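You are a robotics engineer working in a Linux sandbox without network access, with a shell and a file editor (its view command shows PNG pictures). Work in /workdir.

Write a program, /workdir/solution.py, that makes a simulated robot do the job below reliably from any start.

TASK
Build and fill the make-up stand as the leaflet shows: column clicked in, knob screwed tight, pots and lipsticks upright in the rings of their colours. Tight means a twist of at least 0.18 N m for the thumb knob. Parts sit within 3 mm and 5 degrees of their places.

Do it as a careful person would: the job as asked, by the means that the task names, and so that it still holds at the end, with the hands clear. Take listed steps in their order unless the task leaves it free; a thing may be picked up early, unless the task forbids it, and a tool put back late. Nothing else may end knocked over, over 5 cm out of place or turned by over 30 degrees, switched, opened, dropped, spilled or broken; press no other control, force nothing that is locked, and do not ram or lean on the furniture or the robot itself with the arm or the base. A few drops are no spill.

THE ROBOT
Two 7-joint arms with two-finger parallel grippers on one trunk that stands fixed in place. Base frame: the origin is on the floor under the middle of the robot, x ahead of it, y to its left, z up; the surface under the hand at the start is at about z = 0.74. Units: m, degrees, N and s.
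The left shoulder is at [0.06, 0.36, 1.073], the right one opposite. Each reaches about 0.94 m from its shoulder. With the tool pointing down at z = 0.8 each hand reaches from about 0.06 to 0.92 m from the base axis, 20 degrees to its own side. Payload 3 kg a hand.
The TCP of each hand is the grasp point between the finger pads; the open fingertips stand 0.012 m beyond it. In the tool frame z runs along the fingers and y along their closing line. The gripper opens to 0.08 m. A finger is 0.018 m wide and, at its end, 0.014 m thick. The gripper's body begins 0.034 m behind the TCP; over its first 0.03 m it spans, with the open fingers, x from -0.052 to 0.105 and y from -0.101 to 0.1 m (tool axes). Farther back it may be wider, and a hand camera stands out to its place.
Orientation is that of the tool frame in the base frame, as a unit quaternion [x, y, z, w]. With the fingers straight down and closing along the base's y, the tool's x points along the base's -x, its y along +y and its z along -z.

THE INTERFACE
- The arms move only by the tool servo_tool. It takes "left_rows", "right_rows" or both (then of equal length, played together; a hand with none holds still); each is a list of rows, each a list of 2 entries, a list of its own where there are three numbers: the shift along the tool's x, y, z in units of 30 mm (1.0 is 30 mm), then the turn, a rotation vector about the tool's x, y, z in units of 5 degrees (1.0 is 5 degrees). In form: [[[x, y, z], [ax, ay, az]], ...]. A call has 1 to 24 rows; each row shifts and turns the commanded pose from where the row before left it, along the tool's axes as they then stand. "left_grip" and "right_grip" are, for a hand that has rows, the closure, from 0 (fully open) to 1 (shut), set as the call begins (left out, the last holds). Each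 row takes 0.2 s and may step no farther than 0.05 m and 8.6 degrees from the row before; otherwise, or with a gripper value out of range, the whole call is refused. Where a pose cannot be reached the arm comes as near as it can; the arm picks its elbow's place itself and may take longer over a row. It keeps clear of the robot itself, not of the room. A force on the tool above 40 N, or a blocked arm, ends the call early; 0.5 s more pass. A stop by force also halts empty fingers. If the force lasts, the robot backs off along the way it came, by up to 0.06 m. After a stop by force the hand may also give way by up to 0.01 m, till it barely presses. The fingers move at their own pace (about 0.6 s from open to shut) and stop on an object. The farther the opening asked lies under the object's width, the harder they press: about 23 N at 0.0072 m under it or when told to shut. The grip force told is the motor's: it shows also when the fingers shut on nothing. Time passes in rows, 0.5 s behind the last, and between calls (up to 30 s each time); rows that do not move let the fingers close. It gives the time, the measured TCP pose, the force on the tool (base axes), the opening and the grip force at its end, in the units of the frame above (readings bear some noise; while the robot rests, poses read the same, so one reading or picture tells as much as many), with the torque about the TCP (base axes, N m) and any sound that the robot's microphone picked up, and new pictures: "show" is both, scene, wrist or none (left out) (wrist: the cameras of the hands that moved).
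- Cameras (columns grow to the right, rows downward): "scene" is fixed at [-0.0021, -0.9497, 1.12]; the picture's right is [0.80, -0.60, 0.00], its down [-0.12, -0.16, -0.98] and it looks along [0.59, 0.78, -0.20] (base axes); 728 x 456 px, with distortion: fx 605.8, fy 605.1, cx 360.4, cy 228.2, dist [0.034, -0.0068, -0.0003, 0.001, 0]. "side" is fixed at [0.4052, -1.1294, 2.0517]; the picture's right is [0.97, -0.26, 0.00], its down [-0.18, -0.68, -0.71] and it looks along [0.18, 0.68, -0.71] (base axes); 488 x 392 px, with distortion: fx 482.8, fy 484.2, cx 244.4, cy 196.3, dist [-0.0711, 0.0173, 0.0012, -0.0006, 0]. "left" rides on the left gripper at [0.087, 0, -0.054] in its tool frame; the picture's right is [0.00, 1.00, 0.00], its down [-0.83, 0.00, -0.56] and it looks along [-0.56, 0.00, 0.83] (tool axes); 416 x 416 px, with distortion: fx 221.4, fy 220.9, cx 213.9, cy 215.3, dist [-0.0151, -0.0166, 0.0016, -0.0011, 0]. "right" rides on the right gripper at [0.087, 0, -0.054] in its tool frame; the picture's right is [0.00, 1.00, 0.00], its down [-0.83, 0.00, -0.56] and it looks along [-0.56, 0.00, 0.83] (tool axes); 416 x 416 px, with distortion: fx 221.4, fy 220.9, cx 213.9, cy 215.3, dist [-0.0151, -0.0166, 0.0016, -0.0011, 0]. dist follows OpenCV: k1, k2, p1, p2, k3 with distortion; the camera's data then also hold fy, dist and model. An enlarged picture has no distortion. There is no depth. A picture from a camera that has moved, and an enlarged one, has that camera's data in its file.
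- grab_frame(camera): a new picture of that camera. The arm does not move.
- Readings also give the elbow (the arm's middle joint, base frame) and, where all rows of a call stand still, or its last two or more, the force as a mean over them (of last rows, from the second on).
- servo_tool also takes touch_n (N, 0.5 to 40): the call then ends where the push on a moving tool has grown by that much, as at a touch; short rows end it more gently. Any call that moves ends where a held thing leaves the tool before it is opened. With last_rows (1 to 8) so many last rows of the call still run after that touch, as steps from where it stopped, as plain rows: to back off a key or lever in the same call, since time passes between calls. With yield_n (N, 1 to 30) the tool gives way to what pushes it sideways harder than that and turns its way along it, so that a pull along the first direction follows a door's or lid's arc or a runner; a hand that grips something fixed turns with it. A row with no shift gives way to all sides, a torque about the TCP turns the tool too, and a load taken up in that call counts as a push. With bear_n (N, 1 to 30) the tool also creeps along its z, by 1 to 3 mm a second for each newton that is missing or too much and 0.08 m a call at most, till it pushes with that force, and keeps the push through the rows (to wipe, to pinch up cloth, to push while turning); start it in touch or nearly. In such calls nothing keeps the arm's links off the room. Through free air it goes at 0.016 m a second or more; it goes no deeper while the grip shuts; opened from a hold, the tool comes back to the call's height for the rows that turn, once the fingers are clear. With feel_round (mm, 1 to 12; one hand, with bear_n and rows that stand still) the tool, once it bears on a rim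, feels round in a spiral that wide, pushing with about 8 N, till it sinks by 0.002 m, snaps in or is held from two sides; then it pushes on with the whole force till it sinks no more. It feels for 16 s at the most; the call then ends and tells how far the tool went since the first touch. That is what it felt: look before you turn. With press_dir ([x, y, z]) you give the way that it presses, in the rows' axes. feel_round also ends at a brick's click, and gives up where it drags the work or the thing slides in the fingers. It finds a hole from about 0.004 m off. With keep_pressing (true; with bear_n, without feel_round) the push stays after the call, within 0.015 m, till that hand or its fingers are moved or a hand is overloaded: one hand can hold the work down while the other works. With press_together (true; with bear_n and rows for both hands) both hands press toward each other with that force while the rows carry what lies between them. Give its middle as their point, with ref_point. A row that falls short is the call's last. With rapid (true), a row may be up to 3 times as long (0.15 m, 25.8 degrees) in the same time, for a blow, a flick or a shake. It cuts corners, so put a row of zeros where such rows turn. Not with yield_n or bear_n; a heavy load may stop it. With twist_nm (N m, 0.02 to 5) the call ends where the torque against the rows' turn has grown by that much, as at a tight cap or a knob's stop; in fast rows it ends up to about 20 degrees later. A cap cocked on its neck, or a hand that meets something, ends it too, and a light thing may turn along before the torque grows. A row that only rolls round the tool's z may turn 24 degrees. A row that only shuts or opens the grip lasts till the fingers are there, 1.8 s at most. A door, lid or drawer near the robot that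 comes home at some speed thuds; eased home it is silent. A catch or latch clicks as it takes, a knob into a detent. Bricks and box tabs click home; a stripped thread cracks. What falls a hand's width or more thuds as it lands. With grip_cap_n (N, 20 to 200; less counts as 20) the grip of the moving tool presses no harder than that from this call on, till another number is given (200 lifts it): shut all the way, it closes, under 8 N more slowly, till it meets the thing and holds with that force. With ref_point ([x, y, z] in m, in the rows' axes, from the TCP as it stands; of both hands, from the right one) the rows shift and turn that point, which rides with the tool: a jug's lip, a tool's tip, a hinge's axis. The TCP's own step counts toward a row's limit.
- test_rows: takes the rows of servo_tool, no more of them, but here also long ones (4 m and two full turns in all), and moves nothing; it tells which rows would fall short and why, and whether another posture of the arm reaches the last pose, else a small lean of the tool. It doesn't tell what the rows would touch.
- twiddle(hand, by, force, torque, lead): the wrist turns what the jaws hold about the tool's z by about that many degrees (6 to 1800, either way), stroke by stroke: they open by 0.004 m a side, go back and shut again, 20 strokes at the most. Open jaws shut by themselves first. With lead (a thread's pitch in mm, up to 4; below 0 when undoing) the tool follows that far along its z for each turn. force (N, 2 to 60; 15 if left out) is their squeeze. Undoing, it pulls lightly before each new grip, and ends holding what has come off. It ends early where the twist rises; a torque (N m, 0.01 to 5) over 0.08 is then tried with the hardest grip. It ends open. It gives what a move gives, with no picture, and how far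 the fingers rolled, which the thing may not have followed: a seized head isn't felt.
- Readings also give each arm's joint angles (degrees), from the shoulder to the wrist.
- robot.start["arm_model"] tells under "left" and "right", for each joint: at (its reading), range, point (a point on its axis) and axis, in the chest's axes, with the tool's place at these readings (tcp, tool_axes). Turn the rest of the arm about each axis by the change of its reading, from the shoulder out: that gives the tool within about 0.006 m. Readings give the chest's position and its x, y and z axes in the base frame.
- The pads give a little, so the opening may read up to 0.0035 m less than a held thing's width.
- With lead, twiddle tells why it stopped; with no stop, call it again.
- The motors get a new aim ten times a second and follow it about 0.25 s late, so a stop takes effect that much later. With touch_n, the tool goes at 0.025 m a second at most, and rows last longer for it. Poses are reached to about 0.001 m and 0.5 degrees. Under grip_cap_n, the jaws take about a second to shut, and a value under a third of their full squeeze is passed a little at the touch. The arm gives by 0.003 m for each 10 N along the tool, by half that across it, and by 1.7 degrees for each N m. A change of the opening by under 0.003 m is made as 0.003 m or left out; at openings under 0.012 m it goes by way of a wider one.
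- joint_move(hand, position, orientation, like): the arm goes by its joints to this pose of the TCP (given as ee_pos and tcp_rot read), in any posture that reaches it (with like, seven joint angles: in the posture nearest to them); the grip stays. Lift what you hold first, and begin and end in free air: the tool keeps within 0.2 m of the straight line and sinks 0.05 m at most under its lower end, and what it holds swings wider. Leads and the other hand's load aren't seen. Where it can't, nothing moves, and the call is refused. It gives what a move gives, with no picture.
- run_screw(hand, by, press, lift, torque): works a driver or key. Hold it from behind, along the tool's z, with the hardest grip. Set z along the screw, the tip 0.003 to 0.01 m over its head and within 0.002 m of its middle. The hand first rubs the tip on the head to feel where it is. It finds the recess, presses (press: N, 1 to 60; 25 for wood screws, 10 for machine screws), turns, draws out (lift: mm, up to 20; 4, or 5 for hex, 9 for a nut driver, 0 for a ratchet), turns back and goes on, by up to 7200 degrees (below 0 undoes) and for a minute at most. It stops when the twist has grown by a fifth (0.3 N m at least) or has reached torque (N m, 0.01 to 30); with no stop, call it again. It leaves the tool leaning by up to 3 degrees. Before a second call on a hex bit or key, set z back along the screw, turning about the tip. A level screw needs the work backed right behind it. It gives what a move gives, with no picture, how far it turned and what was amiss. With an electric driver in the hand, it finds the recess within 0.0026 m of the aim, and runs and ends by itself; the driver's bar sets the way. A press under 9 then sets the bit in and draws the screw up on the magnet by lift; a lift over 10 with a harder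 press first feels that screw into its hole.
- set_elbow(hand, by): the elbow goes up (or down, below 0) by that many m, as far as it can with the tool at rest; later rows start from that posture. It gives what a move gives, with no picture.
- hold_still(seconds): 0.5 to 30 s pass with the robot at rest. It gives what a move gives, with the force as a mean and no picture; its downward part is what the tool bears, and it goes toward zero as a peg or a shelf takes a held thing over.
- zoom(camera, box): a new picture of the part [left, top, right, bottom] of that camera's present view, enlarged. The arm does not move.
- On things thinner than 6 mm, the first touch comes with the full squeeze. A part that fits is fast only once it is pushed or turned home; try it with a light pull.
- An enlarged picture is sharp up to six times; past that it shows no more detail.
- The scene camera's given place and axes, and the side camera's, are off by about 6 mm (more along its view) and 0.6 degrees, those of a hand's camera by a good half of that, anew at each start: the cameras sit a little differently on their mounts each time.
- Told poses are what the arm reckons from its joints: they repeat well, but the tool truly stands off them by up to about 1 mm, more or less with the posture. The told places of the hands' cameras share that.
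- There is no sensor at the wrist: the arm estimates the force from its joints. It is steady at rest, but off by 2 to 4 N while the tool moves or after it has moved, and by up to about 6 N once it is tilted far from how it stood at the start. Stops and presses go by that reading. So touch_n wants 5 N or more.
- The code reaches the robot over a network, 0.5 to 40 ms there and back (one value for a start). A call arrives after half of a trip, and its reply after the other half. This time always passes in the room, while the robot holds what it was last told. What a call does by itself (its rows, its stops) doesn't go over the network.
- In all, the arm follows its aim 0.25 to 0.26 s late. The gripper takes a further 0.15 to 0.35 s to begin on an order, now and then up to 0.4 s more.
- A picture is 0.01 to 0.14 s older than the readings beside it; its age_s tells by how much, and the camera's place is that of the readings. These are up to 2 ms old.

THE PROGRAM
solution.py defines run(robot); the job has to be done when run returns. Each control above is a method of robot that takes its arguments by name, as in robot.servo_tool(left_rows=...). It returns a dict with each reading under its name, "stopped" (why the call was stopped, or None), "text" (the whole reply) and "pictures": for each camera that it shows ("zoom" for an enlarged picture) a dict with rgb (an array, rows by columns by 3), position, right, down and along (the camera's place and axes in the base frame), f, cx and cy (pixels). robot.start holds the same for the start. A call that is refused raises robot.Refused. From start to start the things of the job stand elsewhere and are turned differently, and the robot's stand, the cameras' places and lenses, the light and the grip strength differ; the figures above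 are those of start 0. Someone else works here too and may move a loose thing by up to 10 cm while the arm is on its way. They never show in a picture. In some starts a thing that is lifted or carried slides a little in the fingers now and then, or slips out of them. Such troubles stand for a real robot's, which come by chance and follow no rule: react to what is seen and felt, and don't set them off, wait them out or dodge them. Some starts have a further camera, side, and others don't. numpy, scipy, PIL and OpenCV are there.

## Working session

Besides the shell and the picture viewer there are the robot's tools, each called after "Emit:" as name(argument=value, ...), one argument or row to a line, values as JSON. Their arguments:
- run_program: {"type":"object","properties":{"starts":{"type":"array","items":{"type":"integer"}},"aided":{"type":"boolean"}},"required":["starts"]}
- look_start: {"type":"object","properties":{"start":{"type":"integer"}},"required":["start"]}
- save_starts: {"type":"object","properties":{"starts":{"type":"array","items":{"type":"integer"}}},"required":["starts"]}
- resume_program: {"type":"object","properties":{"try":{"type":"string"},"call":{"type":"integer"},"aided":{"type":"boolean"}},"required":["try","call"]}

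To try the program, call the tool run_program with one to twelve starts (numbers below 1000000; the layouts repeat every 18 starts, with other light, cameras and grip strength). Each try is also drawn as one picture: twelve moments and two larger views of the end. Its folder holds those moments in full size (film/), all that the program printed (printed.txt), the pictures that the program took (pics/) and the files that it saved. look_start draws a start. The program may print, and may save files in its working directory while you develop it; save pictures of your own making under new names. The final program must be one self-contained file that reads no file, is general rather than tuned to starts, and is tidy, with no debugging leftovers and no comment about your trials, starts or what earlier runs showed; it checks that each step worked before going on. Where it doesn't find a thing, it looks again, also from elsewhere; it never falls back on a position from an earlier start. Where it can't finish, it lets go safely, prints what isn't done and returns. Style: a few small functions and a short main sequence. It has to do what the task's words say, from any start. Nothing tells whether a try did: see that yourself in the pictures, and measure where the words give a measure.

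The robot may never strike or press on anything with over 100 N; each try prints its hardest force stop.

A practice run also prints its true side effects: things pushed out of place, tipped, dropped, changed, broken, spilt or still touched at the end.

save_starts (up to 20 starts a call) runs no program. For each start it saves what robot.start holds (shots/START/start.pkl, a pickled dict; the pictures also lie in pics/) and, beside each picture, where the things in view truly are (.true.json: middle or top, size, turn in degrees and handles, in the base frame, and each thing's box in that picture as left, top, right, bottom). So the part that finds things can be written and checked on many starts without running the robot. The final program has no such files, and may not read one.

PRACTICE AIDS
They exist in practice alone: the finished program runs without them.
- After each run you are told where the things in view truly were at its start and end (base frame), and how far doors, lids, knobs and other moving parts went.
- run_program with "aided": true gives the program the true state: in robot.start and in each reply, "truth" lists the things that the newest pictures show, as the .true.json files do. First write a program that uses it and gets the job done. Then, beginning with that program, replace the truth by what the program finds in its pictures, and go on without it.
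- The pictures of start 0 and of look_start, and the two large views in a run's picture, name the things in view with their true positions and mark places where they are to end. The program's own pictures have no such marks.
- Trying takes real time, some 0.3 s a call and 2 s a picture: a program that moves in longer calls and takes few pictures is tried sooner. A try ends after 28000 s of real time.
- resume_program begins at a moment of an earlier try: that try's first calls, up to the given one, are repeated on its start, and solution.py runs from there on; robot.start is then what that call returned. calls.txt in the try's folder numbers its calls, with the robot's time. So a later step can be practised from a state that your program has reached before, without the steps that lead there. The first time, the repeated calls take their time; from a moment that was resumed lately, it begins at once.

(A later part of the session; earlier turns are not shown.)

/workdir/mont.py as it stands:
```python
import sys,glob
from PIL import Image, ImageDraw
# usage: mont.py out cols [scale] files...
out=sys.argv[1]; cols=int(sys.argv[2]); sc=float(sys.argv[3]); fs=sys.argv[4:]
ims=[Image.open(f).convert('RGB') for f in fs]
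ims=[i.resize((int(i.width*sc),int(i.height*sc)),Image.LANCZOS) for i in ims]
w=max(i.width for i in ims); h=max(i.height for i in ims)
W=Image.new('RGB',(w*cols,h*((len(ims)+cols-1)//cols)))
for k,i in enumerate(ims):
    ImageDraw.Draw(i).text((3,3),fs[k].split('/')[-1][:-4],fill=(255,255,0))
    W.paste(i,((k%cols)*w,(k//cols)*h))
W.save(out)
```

View /workdir/v/a.png

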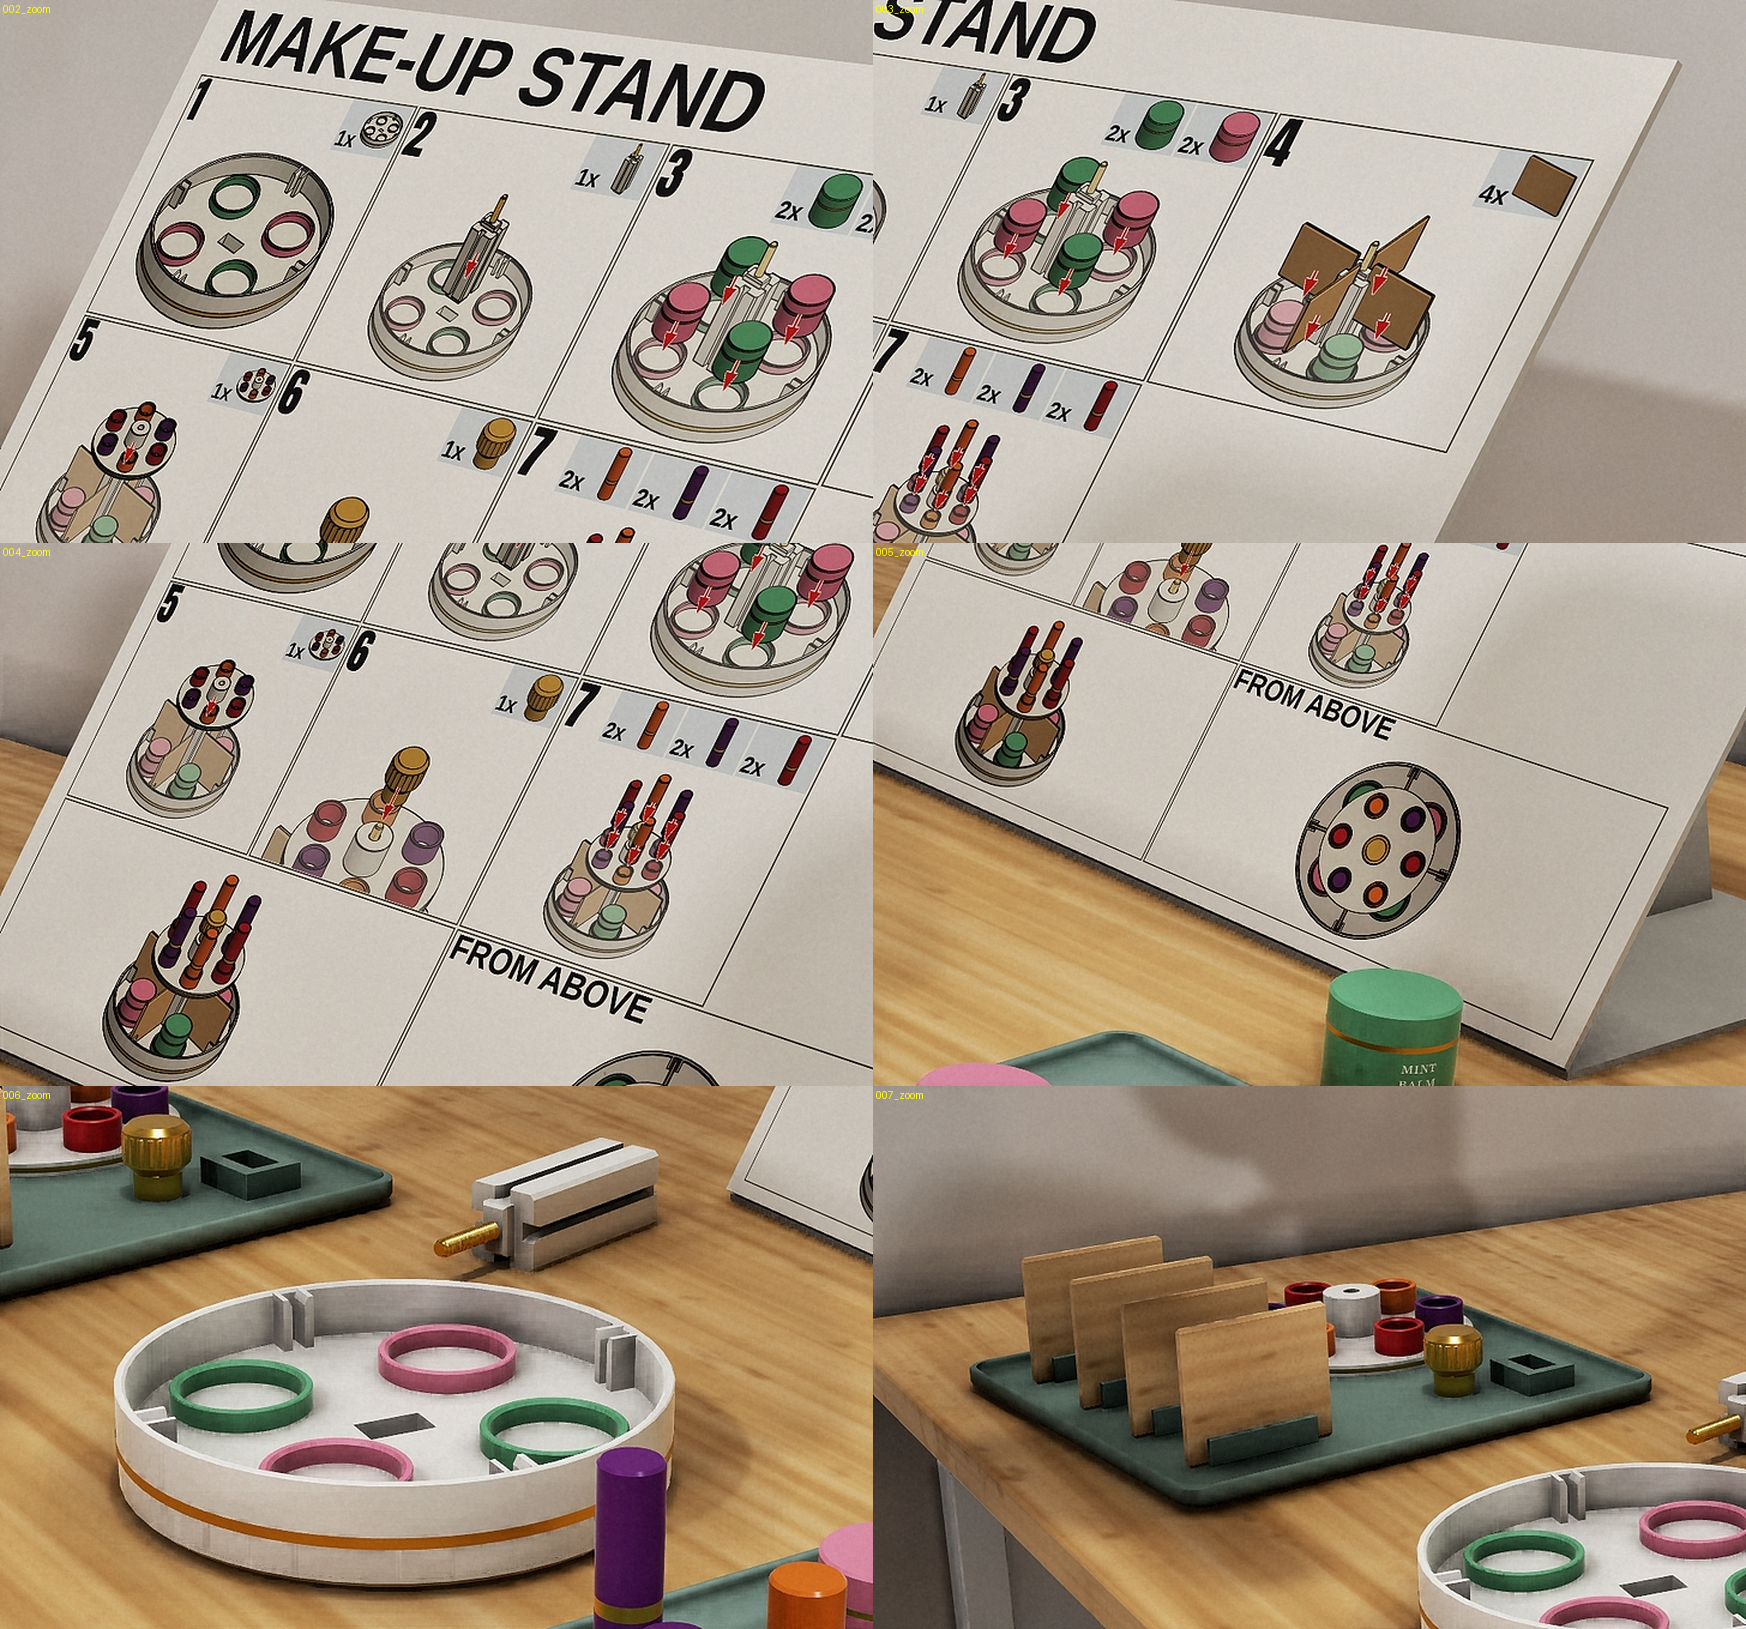

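```bash
cd /workdir; cat > devlib.py <<'EOF'
import numpy as np, time, pickle
from scipy.spatial.transform import Rotation as Rot
def Rz(d): return Rot.from_euler('z',d,degrees=True).as_matrix()
def Ry(d): return Rot.from_euler('y',d,degrees=True).as_matrix()
def Rx(d): return Rot.from_euler('x',d,degrees=True).as_matrix()
DOWN=np.diag([-1.,1,-1])
def down(yaw=0,pitch=0,roll=0): return Rz(yaw)@DOWN@Ry(pitch)@Rx(roll)
class Arm:
    def __init__(s,robot,h):
        s.r=robot; s.h=h; s.upd(robot.start)
    def upd(s,r):
        s.last=r
        s.p=np.array(r[s.h+'_ee_pos']); s.R=Rot.from_quat(r[s.h+'_tcp_rot']).as_matrix()
        s.F=np.array(r[s.h+'_force']); s.w=r[s.h+'_grip_width']; s.q=r[s.h+'_joint angles']
        return r
    def rows(s,p,R,step=0.04,ang=8):
        rv=Rot.from_matrix(s.R.T@R).as_rotvec(degrees=True)
        n=int(max(1,np.ceil(np.linalg.norm(p-s.p)/step),np.ceil(np.linalg.norm(rv)/ang)))
        out=[];Rc=s.R
        for i in range(n):
            out.append([list(Rc.T@(p-s.p)/n/0.03),list(rv/n/5)])
            Rc=Rc@Rot.from_rotvec(rv/n,degrees=True).as_matrix()
        return out
    def go(s,p,R=None,step=0.04,ang=8,grip=None,**k):
        p=np.array(p,float); R=s.R if R is None else R
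        rows=s.rows(p,R,step,ang)
        if grip is not None: k[s.h+'_grip']=grip
        while rows:
            r=s.upd(s.r.servo_tool(**{s.h+'_rows':rows[:24]},**k)); rows=rows[24:]
            if r['stopped']: break
        print(s.h,'t',r['time'],'err',np.round((s.p-p)*1000,1),np.round(Rot.from_matrix(s.R@R.T).as_rotvec(degrees=True),2),'F',s.F,'w',s.w,'q',s.q,r['stopped'])
        return r
    def look(s,target,dist,R):
        along=R@np.array([-0.56,0,0.83]); along/=np.linalg.norm(along)
        return s.go(np.array(target)-along*dist-R@np.array([0.087,0,-0.054]),R)
    def zoomat(s,target,half,cam=None):
        c=s.p+s.R@np.array([0.087,0,-0.054]); d=s.R.T@(np.array(target)-c)
        z=d@np.array([-0.56,0,0.83]); u=213.9+221.4*d[1]/z; v=215.3+221*(d@np.array([-0.83,0,-0.56]))/z
        h=half*221.4/z
        return s.r.zoom(camera=s.h,box=[float(max(0,u-h)),float(max(0,v-h)),float(min(416,u+h)),float(min(416,v+h))])
EOF
cat > solution.py <<'EOF'
import sys; sys.path.insert(0,'/workdir')
from devlib import *
def run(robot):
    print([t['name'] for t in robot.start['truth']])
    L=Arm(robot,'left'); Rr=Arm(robot,'right')
    t0=time.time()
    robot.zoom(camera='scene', box=[290,40,470,210])
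    Rr.go([0.5,-0.4,1.05])
    B=np.array([0.762,0.107,0.76])
    for yaw,pitch in [(0,0),(-60,0),(60,0),(0,34),(-90,0)]:
        L.look(B,0.27,down(yaw,pitch)); r=L.zoomat(B,0.105); L.zoomat(B,0.03)
        print(r['text'])
    D=np.array([0.82,0.473,0.76])
    for yaw,pitch in [(0,0),(-60,0),(0,34)]:
        L.look(D,0.27,down(yaw,pitch)); r=L.zoomat(D,0.085)
    C=np.array([0.875,0.345,0.81])
    for yaw,pitch in [(0,0),(-45,0),(45,0),(0,34),(0,-30)]:
        L.look(C,0.22,down(yaw,pitch)); r=L.zoomat(C,0.085)
    print(time.time()-t0)
EOF
```

```text
(no output)
```

Emit:
run_program(
  starts=[0],
  aided=true,
)

```text
start 0: the program ran to its end; ended at 32 s after 33 calls; force stops 0; side effects: none; picture: runs/003_start0/film.png
truly, at the start (base frame, m): stand base middle [0.762, 0.107, 0.759], turned -173.0 degrees; pink balm pot middle [0.772, -0.184, 0.765], turned -20.0 degrees; green balm pot middle [0.861, -0.066, 0.758], turned 52.0 degrees; pink balm pot middle [0.928, -0.285, 0.758], turned -140.0 degrees; green balm pot middle [0.759, -0.305, 0.765], turned 122.0 degrees; bamboo divider middle [0.681, 0.499, 0.782], turned 5.0 degrees; bamboo divider middle [0.687, 0.442, 0.782], turned 5.0 degrees; bamboo divider middle [0.692, 0.384, 0.782], turned 5.0 degrees; bamboo divider middle [0.698, 0.326, 0.782], turned 5.0 degrees; upper deck middle [0.82, 0.473, 0.762], turned -85.0 degrees; red-cased lipstick middle [0.713, -0.176, 0.783], turned -159.0 degrees; purple-cased lipstick middle [0.582, -0.174, 0.776], turned -23.0 degrees; orange-cased lipstick middle [0.772, -0.122, 0.783], turned 71.0 degrees; red-cased lipstick middle [0.585, -0.225, 0.776], turned -112.0 degrees; purple-cased lipstick middle [0.574, -0.135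, 0.776], turned -162.0 degrees; orange-cased lipstick middle [0.824, -0.237, 0.783], turned -19.0 degrees
truly, at the end (base frame, m): stand base middle [0.762, 0.107, 0.759], turned -173.0 degrees; pink balm pot middle [0.772, -0.184, 0.765], turned -20.0 degrees; green balm pot middle [0.861, -0.066, 0.758], turned 52.0 degrees; pink balm pot middle [0.928, -0.285, 0.758], turned -140.0 degrees; green balm pot middle [0.759, -0.305, 0.765], turned 122.0 degrees; bamboo divider middle [0.681, 0.499, 0.782], turned 5.0 degrees; bamboo divider middle [0.687, 0.442, 0.782], turned 5.0 degrees; bamboo divider middle [0.692, 0.384, 0.782], turned 5.0 degrees; bamboo divider middle [0.698, 0.326, 0.782], turned 5.0 degrees; upper deck middle [0.82, 0.473, 0.762], turned -85.0 degrees; red-cased lipstick middle [0.713, -0.176, 0.783], turned -159.0 degrees; purple-cased lipstick middle [0.582, -0.174, 0.776], turned -23.0 degrees; orange-cased lipstick middle [0.772, -0.122, 0.783], turned 71.0 degrees; red-cased lipstick middle [0.585, -0.225, 0.776], turned -112.0 degrees; purple-cased lipstick middle [0.574, -0.135, 0.776], turned -162.0 degrees; orange-cased lipstick middle [0.824, -0.237, 0.783], turned -19.0 degrees
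['stand base', 'pink balm pot', 'green balm pot', 'pink balm pot', 'green balm pot', 'bamboo divider', 'bamboo divider', 'bamboo divider', 'bamboo divider', 'upper deck', 'red-cased lipstick', 'purple-cased lipstick', 'orange-cased lipstick', 'red-cased lipstick', 'purple-cased lipstick', 'orange-cased lipstick']
right t 1.8 err [-0.6  0.   0.3] [ 0.11 -0.11  0.  ] F [ 0.8 -1.7 -0.5] w 0.08 q [-0.4, -17.1, -4.7, 140.4, -1.5, 56.5, -4.1] None
left t 3.9 err [-0.6  0.9  0.3] [0.23 0.11 0.  ] F [-0.4 -0.4  0.3] w 0.08 q [15.7, 32.6, 7.0, 93.5, -4.8, 54.4, 24.4] None
2.40 times; it has an f, cx and cy of its own
left t 6.0 err [ 0.1 -0.8  0.2] [-0.11 -0.2  -0.26] F [ 0.6  0.5 -0.5] w 0.08 q [3.4, 35.6, 16.1, 89.9, -11.1, 55.8, -37.5] None
2.39 times; it has an f, cx and cy of its own
left t 9.9 err [ 0.5  0.3 -0.2] [-0.17  0.3   0.41] F [ 1.1  0.4 -0.3] w 0.08 q [27.3, 42.6, -3.7, 76.4, 3.3, 61.3, 83.3] None
2.39 times; it has an f, cx and cy of its own
left t 11.6 err [-43.  -30.1  -4.3] [  9.97 -16.91  32.23] F [ 0.4 -1.3 -0.6] w 0.08 q [18.2, 70.1, 4.2, 25.2, 5.5, 97.5, 54.2] None
2.34 times; it has an f, cx and cy of its own
left t 15.4 err [0.2 0.4 0.6] [-0.16 -0.    0.08] F [-0.7  0.6 -1.2] w 0.08 q [0.0, 41.9, 20.1, 80.2, -15.1, 60.5, -67.1] None
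2.40 times; it has an f, cx and cy of its own
left t 18.3 err [-0.4 -0.6  0.9] [ 0.   -0.34  0.11] F [ 0.1 -0.3 -0.7] w 0.08 q [-9.8, 35.5, 0.7, 88.3, -0.5, 55.9, -8.9] None
left t 20.5 err [0.3 0.7 0.1] [ 0.33  0.34 -0.  ] F [-0.1  0.5 -0.5] w 0.08 q [-19.7, 45.3, 9.8, 72.2, -8.2, 63.5, -69.0] None
left t 22.0 err [-51.   37.8  -4.2] [-11.87 -20.94 -39.22] F [-0.6  0.9 -0.9] w 0.08 q [-11.1, 65.7, 3.8, 33.2, -9.2, 91.1, -49.5] None
left t 23.8 err [-0.1  0.3 -0.3] [0.   0.46 0.34] F [-0.3 -0.4 -0.4] w 0.08 q [3.0, 53.5, -3.4, 55.8, 2.9, 71.3, 0.4] None
left t 25.6 err [-0.4 -0.7 -0.5] [ 0.21 -0.09 -0.54] F [-0.6  0.8 -0.5] w 0.08 q [-2.3, 56.9, 3.3, 49.9, -3.1, 73.2, -45.1] None
left t 28.7 err [ 0.4 -0.1 -0.1] [-0.17 -0.19  0.13] F [ 0.3  0.  -1.5] w 0.08 q [7.2, 57.6, -8.8, 49.0, 7.9, 73.7, 45.4] None
left t 29.7 err [-62.8 -23.6   2. ] [ 12.15 -29.77  40.55] F [ 0.2 -1.5 -0.5] w 0.08 q [4.3, 71.0, -7.5, 23.9, 8.3, 87.6, 43.0] None
left t 31.9 err [-0.1  0.3  0.2] [ 0.12 -0.38 -0.44] F [ 2.3  0.7 -0.2] w 0.08 q [-2.0, 33.0, 2.5, 109.7, -8.7, 7.0, 7.7] None
23.85530400276184
```

```bash
cd /workdir; ls runs/003_start0/pics/*zoom.png | tr '\n' ' '; python3 -c "
from PIL import Image
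print(Image.open('runs/003_start0/pics/004_zoom.png').size)"; python3 mont.py v/a.png 4 1.1 $(ls runs/003_start0/pics/*zoom.png | tail -n +2); cat runs/003_start0/pics/004_zoom.json
```

```text
runs/003_start0/pics/001_zoom.png runs/003_start0/pics/004_zoom.png runs/003_start0/pics/005_zoom.png runs/003_start0/pics/008_zoom.png runs/003_start0/pics/009_zoom.png runs/003_start0/pics/011_zoom.png runs/003_start0/pics/012_zoom.png runs/003_start0/pics/015_zoom.png runs/003_start0/pics/016_zoom.png runs/003_start0/pics/018_zoom.png runs/003_start0/pics/019_zoom.png runs/003_start0/pics/022_zoom.png runs/003_start0/pics/024_zoom.png runs/003_start0/pics/026_zoom.png runs/003_start0/pics/029_zoom.png runs/003_start0/pics/031_zoom.png runs/003_start0/pics/033_zoom.png runs/003_start0/pics/036_zoom.png runs/003_start0/pics/038_zoom.png (416, 416)
{"position": [0.6102, 0.1081, 0.9836], "right": [-0.001, 1.0, 0.0035], "down": [0.8283, -0.0011, 0.5602], "along": [0.5602, 0.0035, -0.8283], "f": 531.8, "cx": 210.7, "cy": 206.9, "age_s": 0.084}
```

View /workdir/v/a.png

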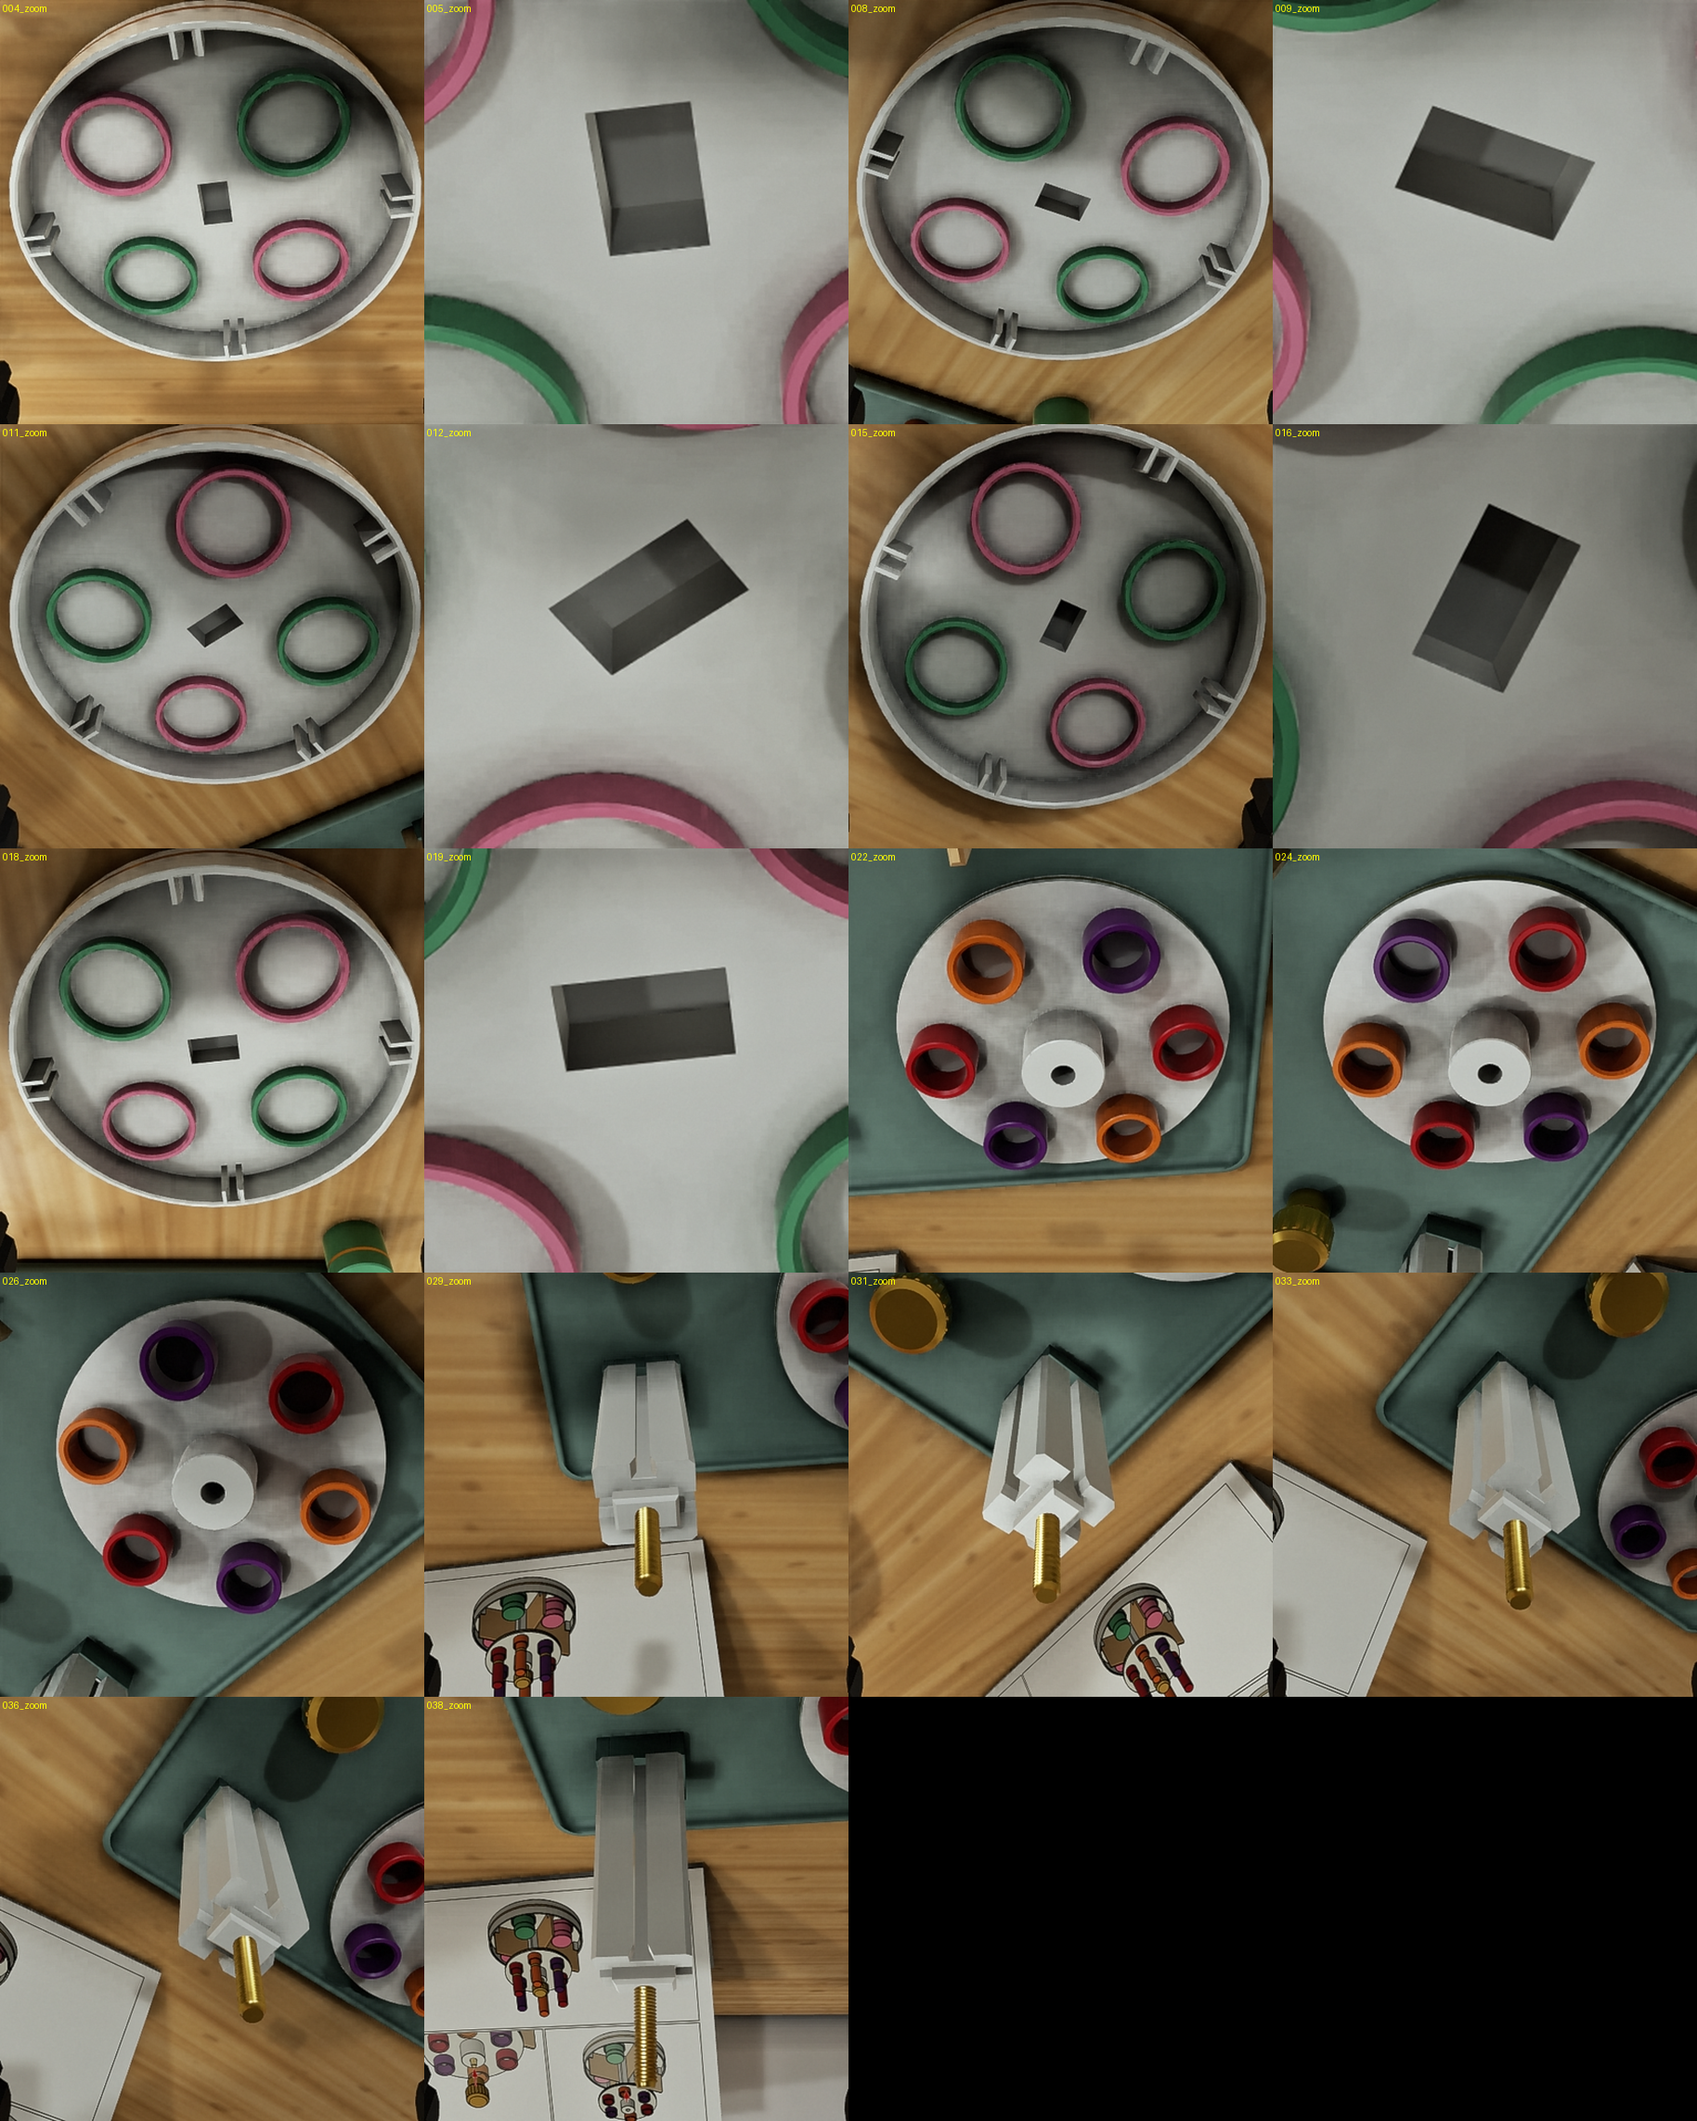

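View /workdir/runs/003_start0/pics/001_zoom.png

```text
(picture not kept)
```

```bash
cd /workdir; cat > truth.py <<'EOF'
import json,numpy as np
def things(i):
    T={}
    for c in ['scene','left','right','side']:
        try:
            for t in json.load(open(f'/workdir/shots/{i}/pics/000_{c}.true.json'))['things']: T[(t['name'],tuple(t['centre']))]=t
        except FileNotFoundError: pass
    return list(T.values())
EOF
python3 -c "
from truth import *
for i in range(18):
    T=things(i)
    d=lambda t,s:np.hypot(t['centre'][0]-.06,t['centre'][1]-s*.36)
    b=[t for t in T if 'base' in t['name']][0]; k=[t for t in T if 'deck' in t['name']][0]
    P=[t for t in T if 'pot' in t['name']]; L=[t for t in T if 'lip' in t['name']]
    A=P+L
    gaps=sorted(np.hypot(*(np.array(a['centre'][:2])-c['centre'][:2]))-a['size'][0]/2-c['size'][0]/2 for n,a in enumerate(A) for c in A[:n])
    print(i,'base L %.3f R %.3f deck %.3f'%(d(b,1),d(b,-1),d(k,1)),'pots',sorted(round(float(d(t,-1)),2) for t in P),'lips',sorted(round(float(d(t,-1)),2) for t in L),'gaps',np.round(gaps[:3],3), set(t['tilt'] for t in A), sorted(set(t['foot_top_z'][0] for t in A)))
"
```

```text
0 base L 0.746 R 0.843 deck 0.768 pots [0.7, 0.73, 0.85, 0.87] lips [0.54, 0.55, 0.56, 0.68, 0.75, 0.77] gaps [0.02  0.029 0.031] {0} [0.74, 0.747]
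1 base L 0.773 R 0.849 deck 0.718 pots [0.71, 0.73, 0.77, 0.89] lips [0.53, 0.59, 0.65, 0.65, 0.66, 0.78] gaps [0.024 0.031 0.031] {0} [0.74, 0.747]
2 base L 0.749 R 0.857 deck 0.784 pots [0.76, 0.77, 0.87, 0.88] lips [0.53, 0.54, 0.57, 0.59, 0.65, 0.65] gaps [0.026 0.031 0.036] {0} [0.74, 0.747]
3 base L 0.699 R 0.802 deck 0.712 pots [0.73, 0.77, 0.78, 0.89] lips [0.53, 0.55, 0.57, 0.65, 0.71, 0.84] gaps [0.028 0.032 0.034] {0} [0.74, 0.747]
4 base L 0.723 R 0.871 deck 0.743 pots [0.77, 0.77, 0.78, 0.88] lips [0.53, 0.57, 0.58, 0.66, 0.67, 0.71] gaps [0.029 0.035 0.039] {0} [0.74, 0.747]
5 base L 0.726 R 0.762 deck 0.739 pots [0.53, 0.76, 0.77, 0.85] lips [0.57, 0.6, 0.6, 0.7, 0.71, 0.76] gaps [0.022 0.025 0.035] {0} [0.74, 0.747]
6 base L 0.738 R 0.742 deck 0.715 pots [0.68, 0.77, 0.77, 0.85] lips [0.51, 0.53, 0.54, 0.63, 0.66, 0.67] gaps [0.026 0.032 0.034] {0} [0.74, 0.747]
7 base L 0.777 R 0.817 deck 0.776 pots [0.58, 0.74, 0.75, 0.85] lips [0.52, 0.53, 0.59, 0.6, 0.64, 0.69] gaps [0.024 0.03  0.031] {0} [0.74, 0.747]
8 base L 0.745 R 0.750 deck 0.719 pots [0.71, 0.76, 0.86, 0.88] lips [0.53, 0.57, 0.57, 0.62, 0.65, 0.71] gaps [0.019 0.025 0.03 ] {0} [0.74, 0.747]
9 base L 0.667 R 0.824 deck 0.751 pots [0.59, 0.71, 0.78, 0.86] lips [0.53, 0.55, 0.65, 0.66, 0.7, 0.73] gaps [0.023 0.032 0.035] {0} [0.74, 0.747]
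10 base L 0.776 R 0.797 deck 0.700 pots [0.75, 0.77, 0.86, 0.89] lips [0.52, 0.55, 0.59, 0.62, 0.69, 0.69] gaps [0.022 0.045 0.049] {0} [0.74, 0.747]
11 base L 0.671 R 0.792 deck 0.803 pots [0.74, 0.8, 0.87, 0.89] lips [0.54, 0.58, 0.59, 0.6, 0.69, 0.76] gaps [0.02  0.034 0.038] {0} [0.74, 0.747]
12 base L 0.772 R 0.733 deck 0.759 pots [0.52, 0.53, 0.74, 0.89] lips [0.53, 0.6, 0.61, 0.64, 0.67, 0.69] gaps [0.017 0.017 0.023] {0} [0.74, 0.747]
13 base L 0.736 R 0.804 deck 0.732 pots [0.73, 0.77, 0.78, 0.87] lips [0.53, 0.6, 0.63, 0.63, 0.65, 0.84] gaps [0.026 0.032 0.036] {0} [0.74, 0.747]
14 base L 0.661 R 0.858 deck 0.794 pots [0.73, 0.75, 0.8, 0.93] lips [0.55, 0.6, 0.62, 0.69, 0.72, 0.88] gaps [0.031 0.033 0.036] {0} [0.74, 0.747]
15 base L 0.780 R 0.843 deck 0.767 pots [0.73, 0.73, 0.78, 0.89] lips [0.53, 0.54, 0.62, 0.66, 0.69, 0.86] gaps [0.03  0.045 0.045] {0} [0.74, 0.747]
16 base L 0.815 R 0.824 deck 0.774 pots [0.7, 0.71, 0.77, 0.79] lips [0.51, 0.57, 0.58, 0.61, 0.61, 0.84] gaps [0.023 0.033 0.038] {0} [0.74, 0.747]
17 base L 0.706 R 0.776 deck 0.773 pots [0.75, 0.78, 0.84, 0.89] lips [0.52, 0.55, 0.57, 0.6, 0.73, 0.74] gaps [0.02  0.03  0.034] {0} [0.74, 0.747]
```

Emit:
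save_starts(
  starts=[18,19,26,1001,5003,777777],
)

```text
shots/18: start.pkl, pics/000_scene.true.json, pics/000_right.true.json, pics/000_left.true.json, pics/000_side.true.json
shots/19: start.pkl, pics/000_scene.true.json, pics/000_right.true.json, pics/000_left.true.json, pics/000_side.true.json
shots/26: start.pkl, pics/000_scene.true.json, pics/000_right.true.json, pics/000_left.true.json, pics/000_side.true.json
shots/1001: start.pkl, pics/000_scene.true.json, pics/000_right.true.json, pics/000_left.true.json, pics/000_side.true.json
shots/5003: start.pkl, pics/000_scene.true.json, pics/000_right.true.json, pics/000_left.true.json, pics/000_side.true.json
shots/777777: start.pkl, pics/000_scene.true.json, pics/000_right.true.json, pics/000_left.true.json, pics/000_side.true.json
```

```bash
cd /workdir; python3 -c "
from truth import *
import pickle
for i in list(range(18)):
    T=things(i)
    d=lambda t,s:np.hypot(t['centre'][0]-.06,t['centre'][1]-s*.36)
    print(i,[(t['name'][:1]+t['name'].split()[-1][0],t['centre'][:2],round(float(d(t,-1)),3),round(float(d(t,1)),3)) for t in T if ('pot' in t['name'] or 'lip' in t['name']) and d(t,-1)>0.82])
for i in [18,19,26,1001,5003,777777]:
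    a=things(i); b=things(i%18)
    s=pickle.load(open(f'shots/{i}/start.pkl','rb'));s2=pickle.load(open(f'shots/{i%18}/start.pkl','rb'))
    print(i,i%18,[ (t['centre'],t['yaw']) for t in a[:3]],[ (t['centre'],t['yaw']) for t in b[:3]], s['left_ee_pos'],s2['left_ee_pos'],list(s['pictures']),{k:v for k,v in s['pictures']['left'].items() if k in('f','cx','cy','dist')})
"
```

```text
0 [('gp', [0.861, -0.066], 0.853, 0.907), ('pp', [0.928, -0.285], 0.871, 1.081)]
1 [('gp', [0.917, -0.125], 0.889, 0.985)]
2 [('gp', [0.929, -0.202], 0.883, 1.035), ('pp', [0.93, -0.285], 0.873, 1.083)]
3 [('gp', [0.922, -0.143], 0.889, 0.998), ('pl', [0.897, -0.289], 0.84, 1.059)]
4 [('gp', [0.926, -0.219], 0.877, 1.042)]
5 [('gp', [0.904, -0.259], 0.85, 1.047)]
6 [('gp', [0.911, -0.285], 0.854, 1.068)]
7 [('gp', [0.871, -0.095], 0.853, 0.93)]
8 [('gp', [0.929, -0.206], 0.883, 1.037), ('pp', [0.916, -0.353], 0.856, 1.114)]
9 [('gp', [0.834, 0.006], 0.856, 0.851)]
10 [('gp', [0.933, -0.169], 0.894, 1.021), ('pp', [0.92, -0.338], 0.86, 1.108)]
11 [('gp', [0.927, -0.166], 0.888, 1.014), ('pp', [0.928, -0.25], 0.875, 1.061)]
12 [('gp', [0.936, -0.197], 0.891, 1.038)]
13 [('gp', [0.921, -0.242], 0.869, 1.051), ('rl', [0.897, -0.305], 0.839, 1.069)]
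14 [('gp', [0.886, 0.065], 0.929, 0.877), ('rl', [0.923, -0.21], 0.876, 1.034)]
15 [('gp', [0.927, -0.151], 0.892, 1.006), ('rl', [0.922, -0.304], 0.864, 1.088)]
16 [('rl', [0.896, -0.34], 0.836, 1.09)]
17 [('gp', [0.896, -0.061], 0.888, 0.936), ('pp', [0.896, -0.305], 0.838, 1.068)]
18 0 [([0.762, 0.107, 0.759], -173.0), ([0.772, -0.184, 0.765], -20.0), ([0.861, -0.066, 0.758], 52.0)] [([0.762, 0.107, 0.759], -173.0), ([0.772, -0.184, 0.765], -20.0), ([0.861, -0.066, 0.758], 52.0)] [0.6123, 0.3125, 1.0664] [0.5705, 0.3617, 0.9924] ['scene', 'right', 'left', 'side'] {'f': 221.4, 'cx': 213.9, 'cy': 215.3, 'dist': array([-0.0151, -0.0166,  0.0016, -0.0011,  0.    ])}
19 1 [([0.783, 0.086, 0.759], 155.0), ([0.753, -0.145, 0.765], 117.0), ([0.917, -0.125, 0.758], 18.0)] [([0.783, 0.086, 0.759], 155.0), ([0.753, -0.145, 0.765], 117.0), ([0.917, -0.125, 0.758], 18.0)] [0.5165, 0.1997, 1.0236] [0.6309, 0.2857, 1.0587] ['scene', 'right', 'left', 'side'] {'f': 221.4, 'cx': 213.9, 'cy': 215.3, 'dist': array([-0.0151, -0.0166,  0.0016, -0.0011,  0.    ])}
26 8 [([0.715, 0.004, 0.759], 174.0), ([0.755, -0.203, 0.765], -162.0), ([0.929, -0.207, 0.758], -24.0)] [([0.715, 0.005, 0.759], 174.0), ([0.755, -0.203, 0.765], -162.0), ([0.929, -0.206, 0.758], -24.0)] [0.4744, 0.2055, 1.0151] [0.639, 0.201, 1.0142] ['scene', 'right', 'left', 'side'] {'f': 221.4, 'cx': 213.9, 'cy': 215.3, 'dist': array([-0.0151, -0.0166,  0.0016, -0.0011,  0.    ])}
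1001 11 [([0.688, 0.123, 0.759], 100.0), ([0.812, -0.09, 0.765], -171.0), ([0.927, -0.166, 0.758], 152.0)] [([0.688, 0.123, 0.759], 100.0), ([0.812, -0.09, 0.765], -171.0), ([0.927, -0.166, 0.758], 152.0)] [0.4678, 0.3224, 1.0679] [0.6117, 0.3154, 1.0548] ['scene', 'right', 'left', 'side'] {'f': 221.4, 'cx': 213.9, 'cy': 215.3, 'dist': array([-0.0151, -0.0166,  0.0016, -0.0011,  0.    ])}
5003 17 [([0.705, 0.072, 0.759], -117.0), ([0.78, -0.135, 0.765], -120.0), ([0.896, -0.061, 0.758], -56.0)] [([0.705, 0.072, 0.759], -117.0), ([0.78, -0.135, 0.765], -120.0), ([0.896, -0.061, 0.758], -56.0)] [0.5506, 0.316, 1.0152] [0.5343, 0.2636, 0.9872] ['scene', 'right', 'left', 'side'] {'f': 221.4, 'cx': 213.9, 'cy': 215.3, 'dist': array([-0.0151, -0.0166,  0.0016, -0.0011,  0.    ])}
777777 15 [([0.785, 0.071, 0.759], 45.0), ([0.749, -0.116, 0.765], 36.0), ([0.927, -0.151, 0.758], 103.0)] [([0.785, 0.071, 0.759], 45.0), ([0.749, -0.116, 0.765], 36.0), ([0.927, -0.151, 0.758], 103.0)] [0.5126, 0.2642, 0.9969] [0.5009, 0.2281, 1.0262] ['scene', 'right', 'left', 'side'] {'f': 221.4, 'cx': 213.9, 'cy': 215.3, 'dist': array([-0.0151, -0.0166,  0.0016, -0.0011,  0.    ])}
```

```bash
cd /workdir; cat > geo.py <<'EOF'
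import numpy as np, cv2, json, glob
from PIL import Image
from scipy.spatial.transform import Rotation as Rot
from scipy.optimize import least_squares
from scipy.ndimage import map_coordinates
def load(f):
    p=json.load(open(f[:-4]+'.json')); p['rgb']=np.array(Image.open(f).convert('RGB')); return p
class V:
    def __init__(s,p,m=np.zeros(6)):
        s.p=p; s.rgb=p['rgb']; s.f=p['f']; s.c=np.array([p['cx'],p['cy']])
        A=np.array([p['right'],p['down'],p['along']]); u,_,vt=np.linalg.svd(A); s.A0=u@vt; s.C0=np.array(p['position']); s.set(m)
    def set(s,m):
        s.A=Rot.from_rotvec(m[3:]).as_matrix().T@s.A0; s.C=s.C0+m[:3]@s.A0; return s
    def proj(s,P):
        q=(P-s.C)@s.A.T; return q[...,:2]/q[...,2:]*s.f+s.c
    def ray(s,uv):
        uv=np.asarray(uv,float); return np.concatenate([(uv-s.c)/s.f,np.ones(uv.shape[:-1]+(1,))],-1)@s.A
    def plane(s,uv,z):
        d=s.ray(uv); return s.C+d*((z-s.C[2])/d[...,2:])
def cyl(prof,at=(0,0),n=48):
    a=np.linspace(0,2*np.pi,n,endpoint=False)
    return np.concatenate([np.c_[at[0]+r*np.cos(a),at[1]+r*np.sin(a),np.full(n,z)] for r,z in prof])
def outline(v,P,gap=4):
    uv=v.proj(P); h=cv2.convexHull(uv.astype(np.float32),returnPoints=False)[:,0]
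    a,b=h,np.roll(h,-1); d=uv[b]-uv[a]; L=np.linalg.norm(d,axis=1); cum=np.r_[0,np.cumsum(L)]
    s=np.arange(gap/2,cum[-1],gap); k=np.searchsorted(cum,s)-1; t=(s-cum[k])/L[k]
    n=np.c_[d[k,1],-d[k,0]]/L[k,None]
    if ((uv[a[k]]-uv.mean(0))*n).sum()<0: n=-n
    return a[k],b[k],t[:,None],n
def sample(im,uv):
    return cv2.remap(im,uv[...,0].astype(np.float32),uv[...,1].astype(np.float32),cv2.INTER_LINEAR,borderMode=cv2.BORDER_REPLICATE)
def search(feat,uv,n,R):
    s=np.arange(-R-1,R+1.01,0.5); t=np.c_[-n[:,1],n[:,0]]
    pr=sum(sample(feat,uv[:,None]+s[None,:,None]*n[:,None]+o*t[:,None]) for o in(-1,0,1))/3
    g=pr[:,:-4]-pr[:,4:]; ss=s[2:-2]
    k=np.clip(g.argmax(1),1,len(ss)-2); i=np.arange(len(k)); a,b,c=g[i,k-1],g[i,k],g[i,k+1]
    off=ss[k]+0.5*np.clip(0.5*(a-c)/np.minimum(a-2*b+c,-1e-9),-1,1)
    return off,b
def draw(v,parts,sc=2,col=(0,255,255)):
    im=cv2.resize(v.rgb,None,fx=sc,fy=sc,interpolation=cv2.INTER_CUBIC)
    for P in parts:
        uv=(v.proj(P)+.5)*sc-.5; h=cv2.convexHull(uv.astype(np.float32))
        cv2.polylines(im,[np.round(h*16).astype(np.int32)],True,col,1,cv2.LINE_AA,4)
    return im
def pose(P,x,y,z,yaw): return P@Rot.from_euler('z',yaw).as_matrix().T+[x,y,z]
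def ba(views,model,x0,sig,radii=(12,8,5,3,2,2),mount=True,thr=0.06):
    """x = mount(6)+params ; model(x[6:]) -> list of (verts, featname[,viewmask])"""
    x=np.array(x0,float); x0=x.copy(); sig=np.array(sig,float); free=sig>0
    for R in radii:
        obs=[]
        for vi,v in enumerate(views):
            v.set(x[:6])
            for pi,pt in enumerate(model(x[6:])):
                P,fn=pt[:2]
                a,b,t,n=outline(v,P); uv=v.proj(P[a]*(1-t)+P[b]*t)
                ok=(uv>4).all(1)&(uv<411).all(1)
                if len(pt)>2: ok&=pt[2](v,P[a]*(1-t)+P[b]*t)
                if ok.sum()<2: continue
                a,b,t,n,uv=a[ok],b[ok],t[ok],n[ok],uv[ok]
                off,st=search(fn(v),uv,n,R*max(1,v.f/900)); ok=st>thr
                obs.append((vi,pi,a[ok],b[ok],t[ok],n[ok],(uv+off[:,None]*n)[ok]))
        def res(y):
            xx=x.copy(); xx[free]=y; M=model(xx[6:]); [v.set(xx[:6]) for v in views]
            r=[((views[vi].proj(M[pi][0][a]*(1-t)+M[pi][0][b]*t)-q)*n).sum(1) for vi,pi,a,b,t,n,q in obs]
            return np.concatenate(r+[((xx-x0)[free]/sig[free])*0.5])
        o=least_squares(res,x[free],loss='cauchy',f_scale=max(0.5,R/4),x_scale=sig[free]); x[free]=o.x
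    r=res(o.x); print('n',len(r),'med abs',np.median(abs(r)))
    return x
def sat(v):
    if not hasattr(v,'_s'):
        f=v.rgb.astype(np.float32); v._s=(f.max(2)-f.min(2))/(f.max(2)+10)
    return v._s
def unsat(v): return -sat(v)
def lum(v): return np.log(v.rgb.astype(np.float32).mean(2)+10)
def dark(v): return -lum(v)
EOF
cat > m1.py <<'EOF'
from geo import *
d='runs/003_start0/pics/'
views=[V(load(d+'%03d_zoom.png'%i)) for i in [4,5,8,9,11,12,15,16,18,19]]
names='x y z yaw rc ro h ha hb rr hr'.split()
def model(p):
    x,y,z,yaw,rc,ro,h,ha,hb,rr,hr=p
    M=[(cyl([(ro,0),(ro,h)],(rc*np.cos(a),rc*np.sin(a))),sat) for a in np.radians([45,135,225,315])]
    M.append((np.array([[ha,hb,0],[-ha,hb,0],[-ha,-hb,0],[ha,-hb,0]]),dark))
    M=[(pose(P,x,y,z,yaw),f) for P,f in M]
    c=np.array([x,y,z])
    M.append((pose(cyl([(rr,hr)],n=96),x,y,z,yaw),unsat,lambda v,P:((P-c)[:,:2]*(v.C-P)[:,:2]).sum(1)<0))
    return M
x0=[0]*6+[.762,.107,.758,np.radians(7),.058,.025,.006,.012,.007,.095,.02]
x=ba(views[::2],model,x0,[.003]*3+[.006]*3+[.002,.002,.003,.02]+[.003]*7,radii=(16,12,8,5,3))
x=ba(views,model,x,[.003]*3+[.006]*3+[.002,.002,.003,.02]+[.003]*7,radii=(6,4,3,2))
print(np.round(x[:3]*1000,2),np.degrees(x[3:6]).round(3),dict(zip(names,np.round(x[6:]*1000,2).tolist())),np.degrees(x[9]))
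np.save('m1.npy',x)
ims=[draw(v,[m[0] for m in model(x[6:])]) for v in views]
Image.fromarray(np.vstack([np.hstack(ims[0:2]),np.hstack(ims[6:8])])).save('v/a.png')
EOF
python3 m1.py
```

```text
n 2718 med abs 0.40327563063882677
n 3903 med abs 0.43002163862700704
[-3.59  2.41 -3.6 ] [-0.325  0.466 -0.484] {'x': 761.05, 'y': 107.8, 'z': 759.06, 'yaw': 141.8, 'rc': 57.28, 'ro': 25.15, 'h': 7.86, 'ha': 12.41, 'hb': 7.41, 'rr': 95.94, 'hr': 19.37} 8.124811765226106
```

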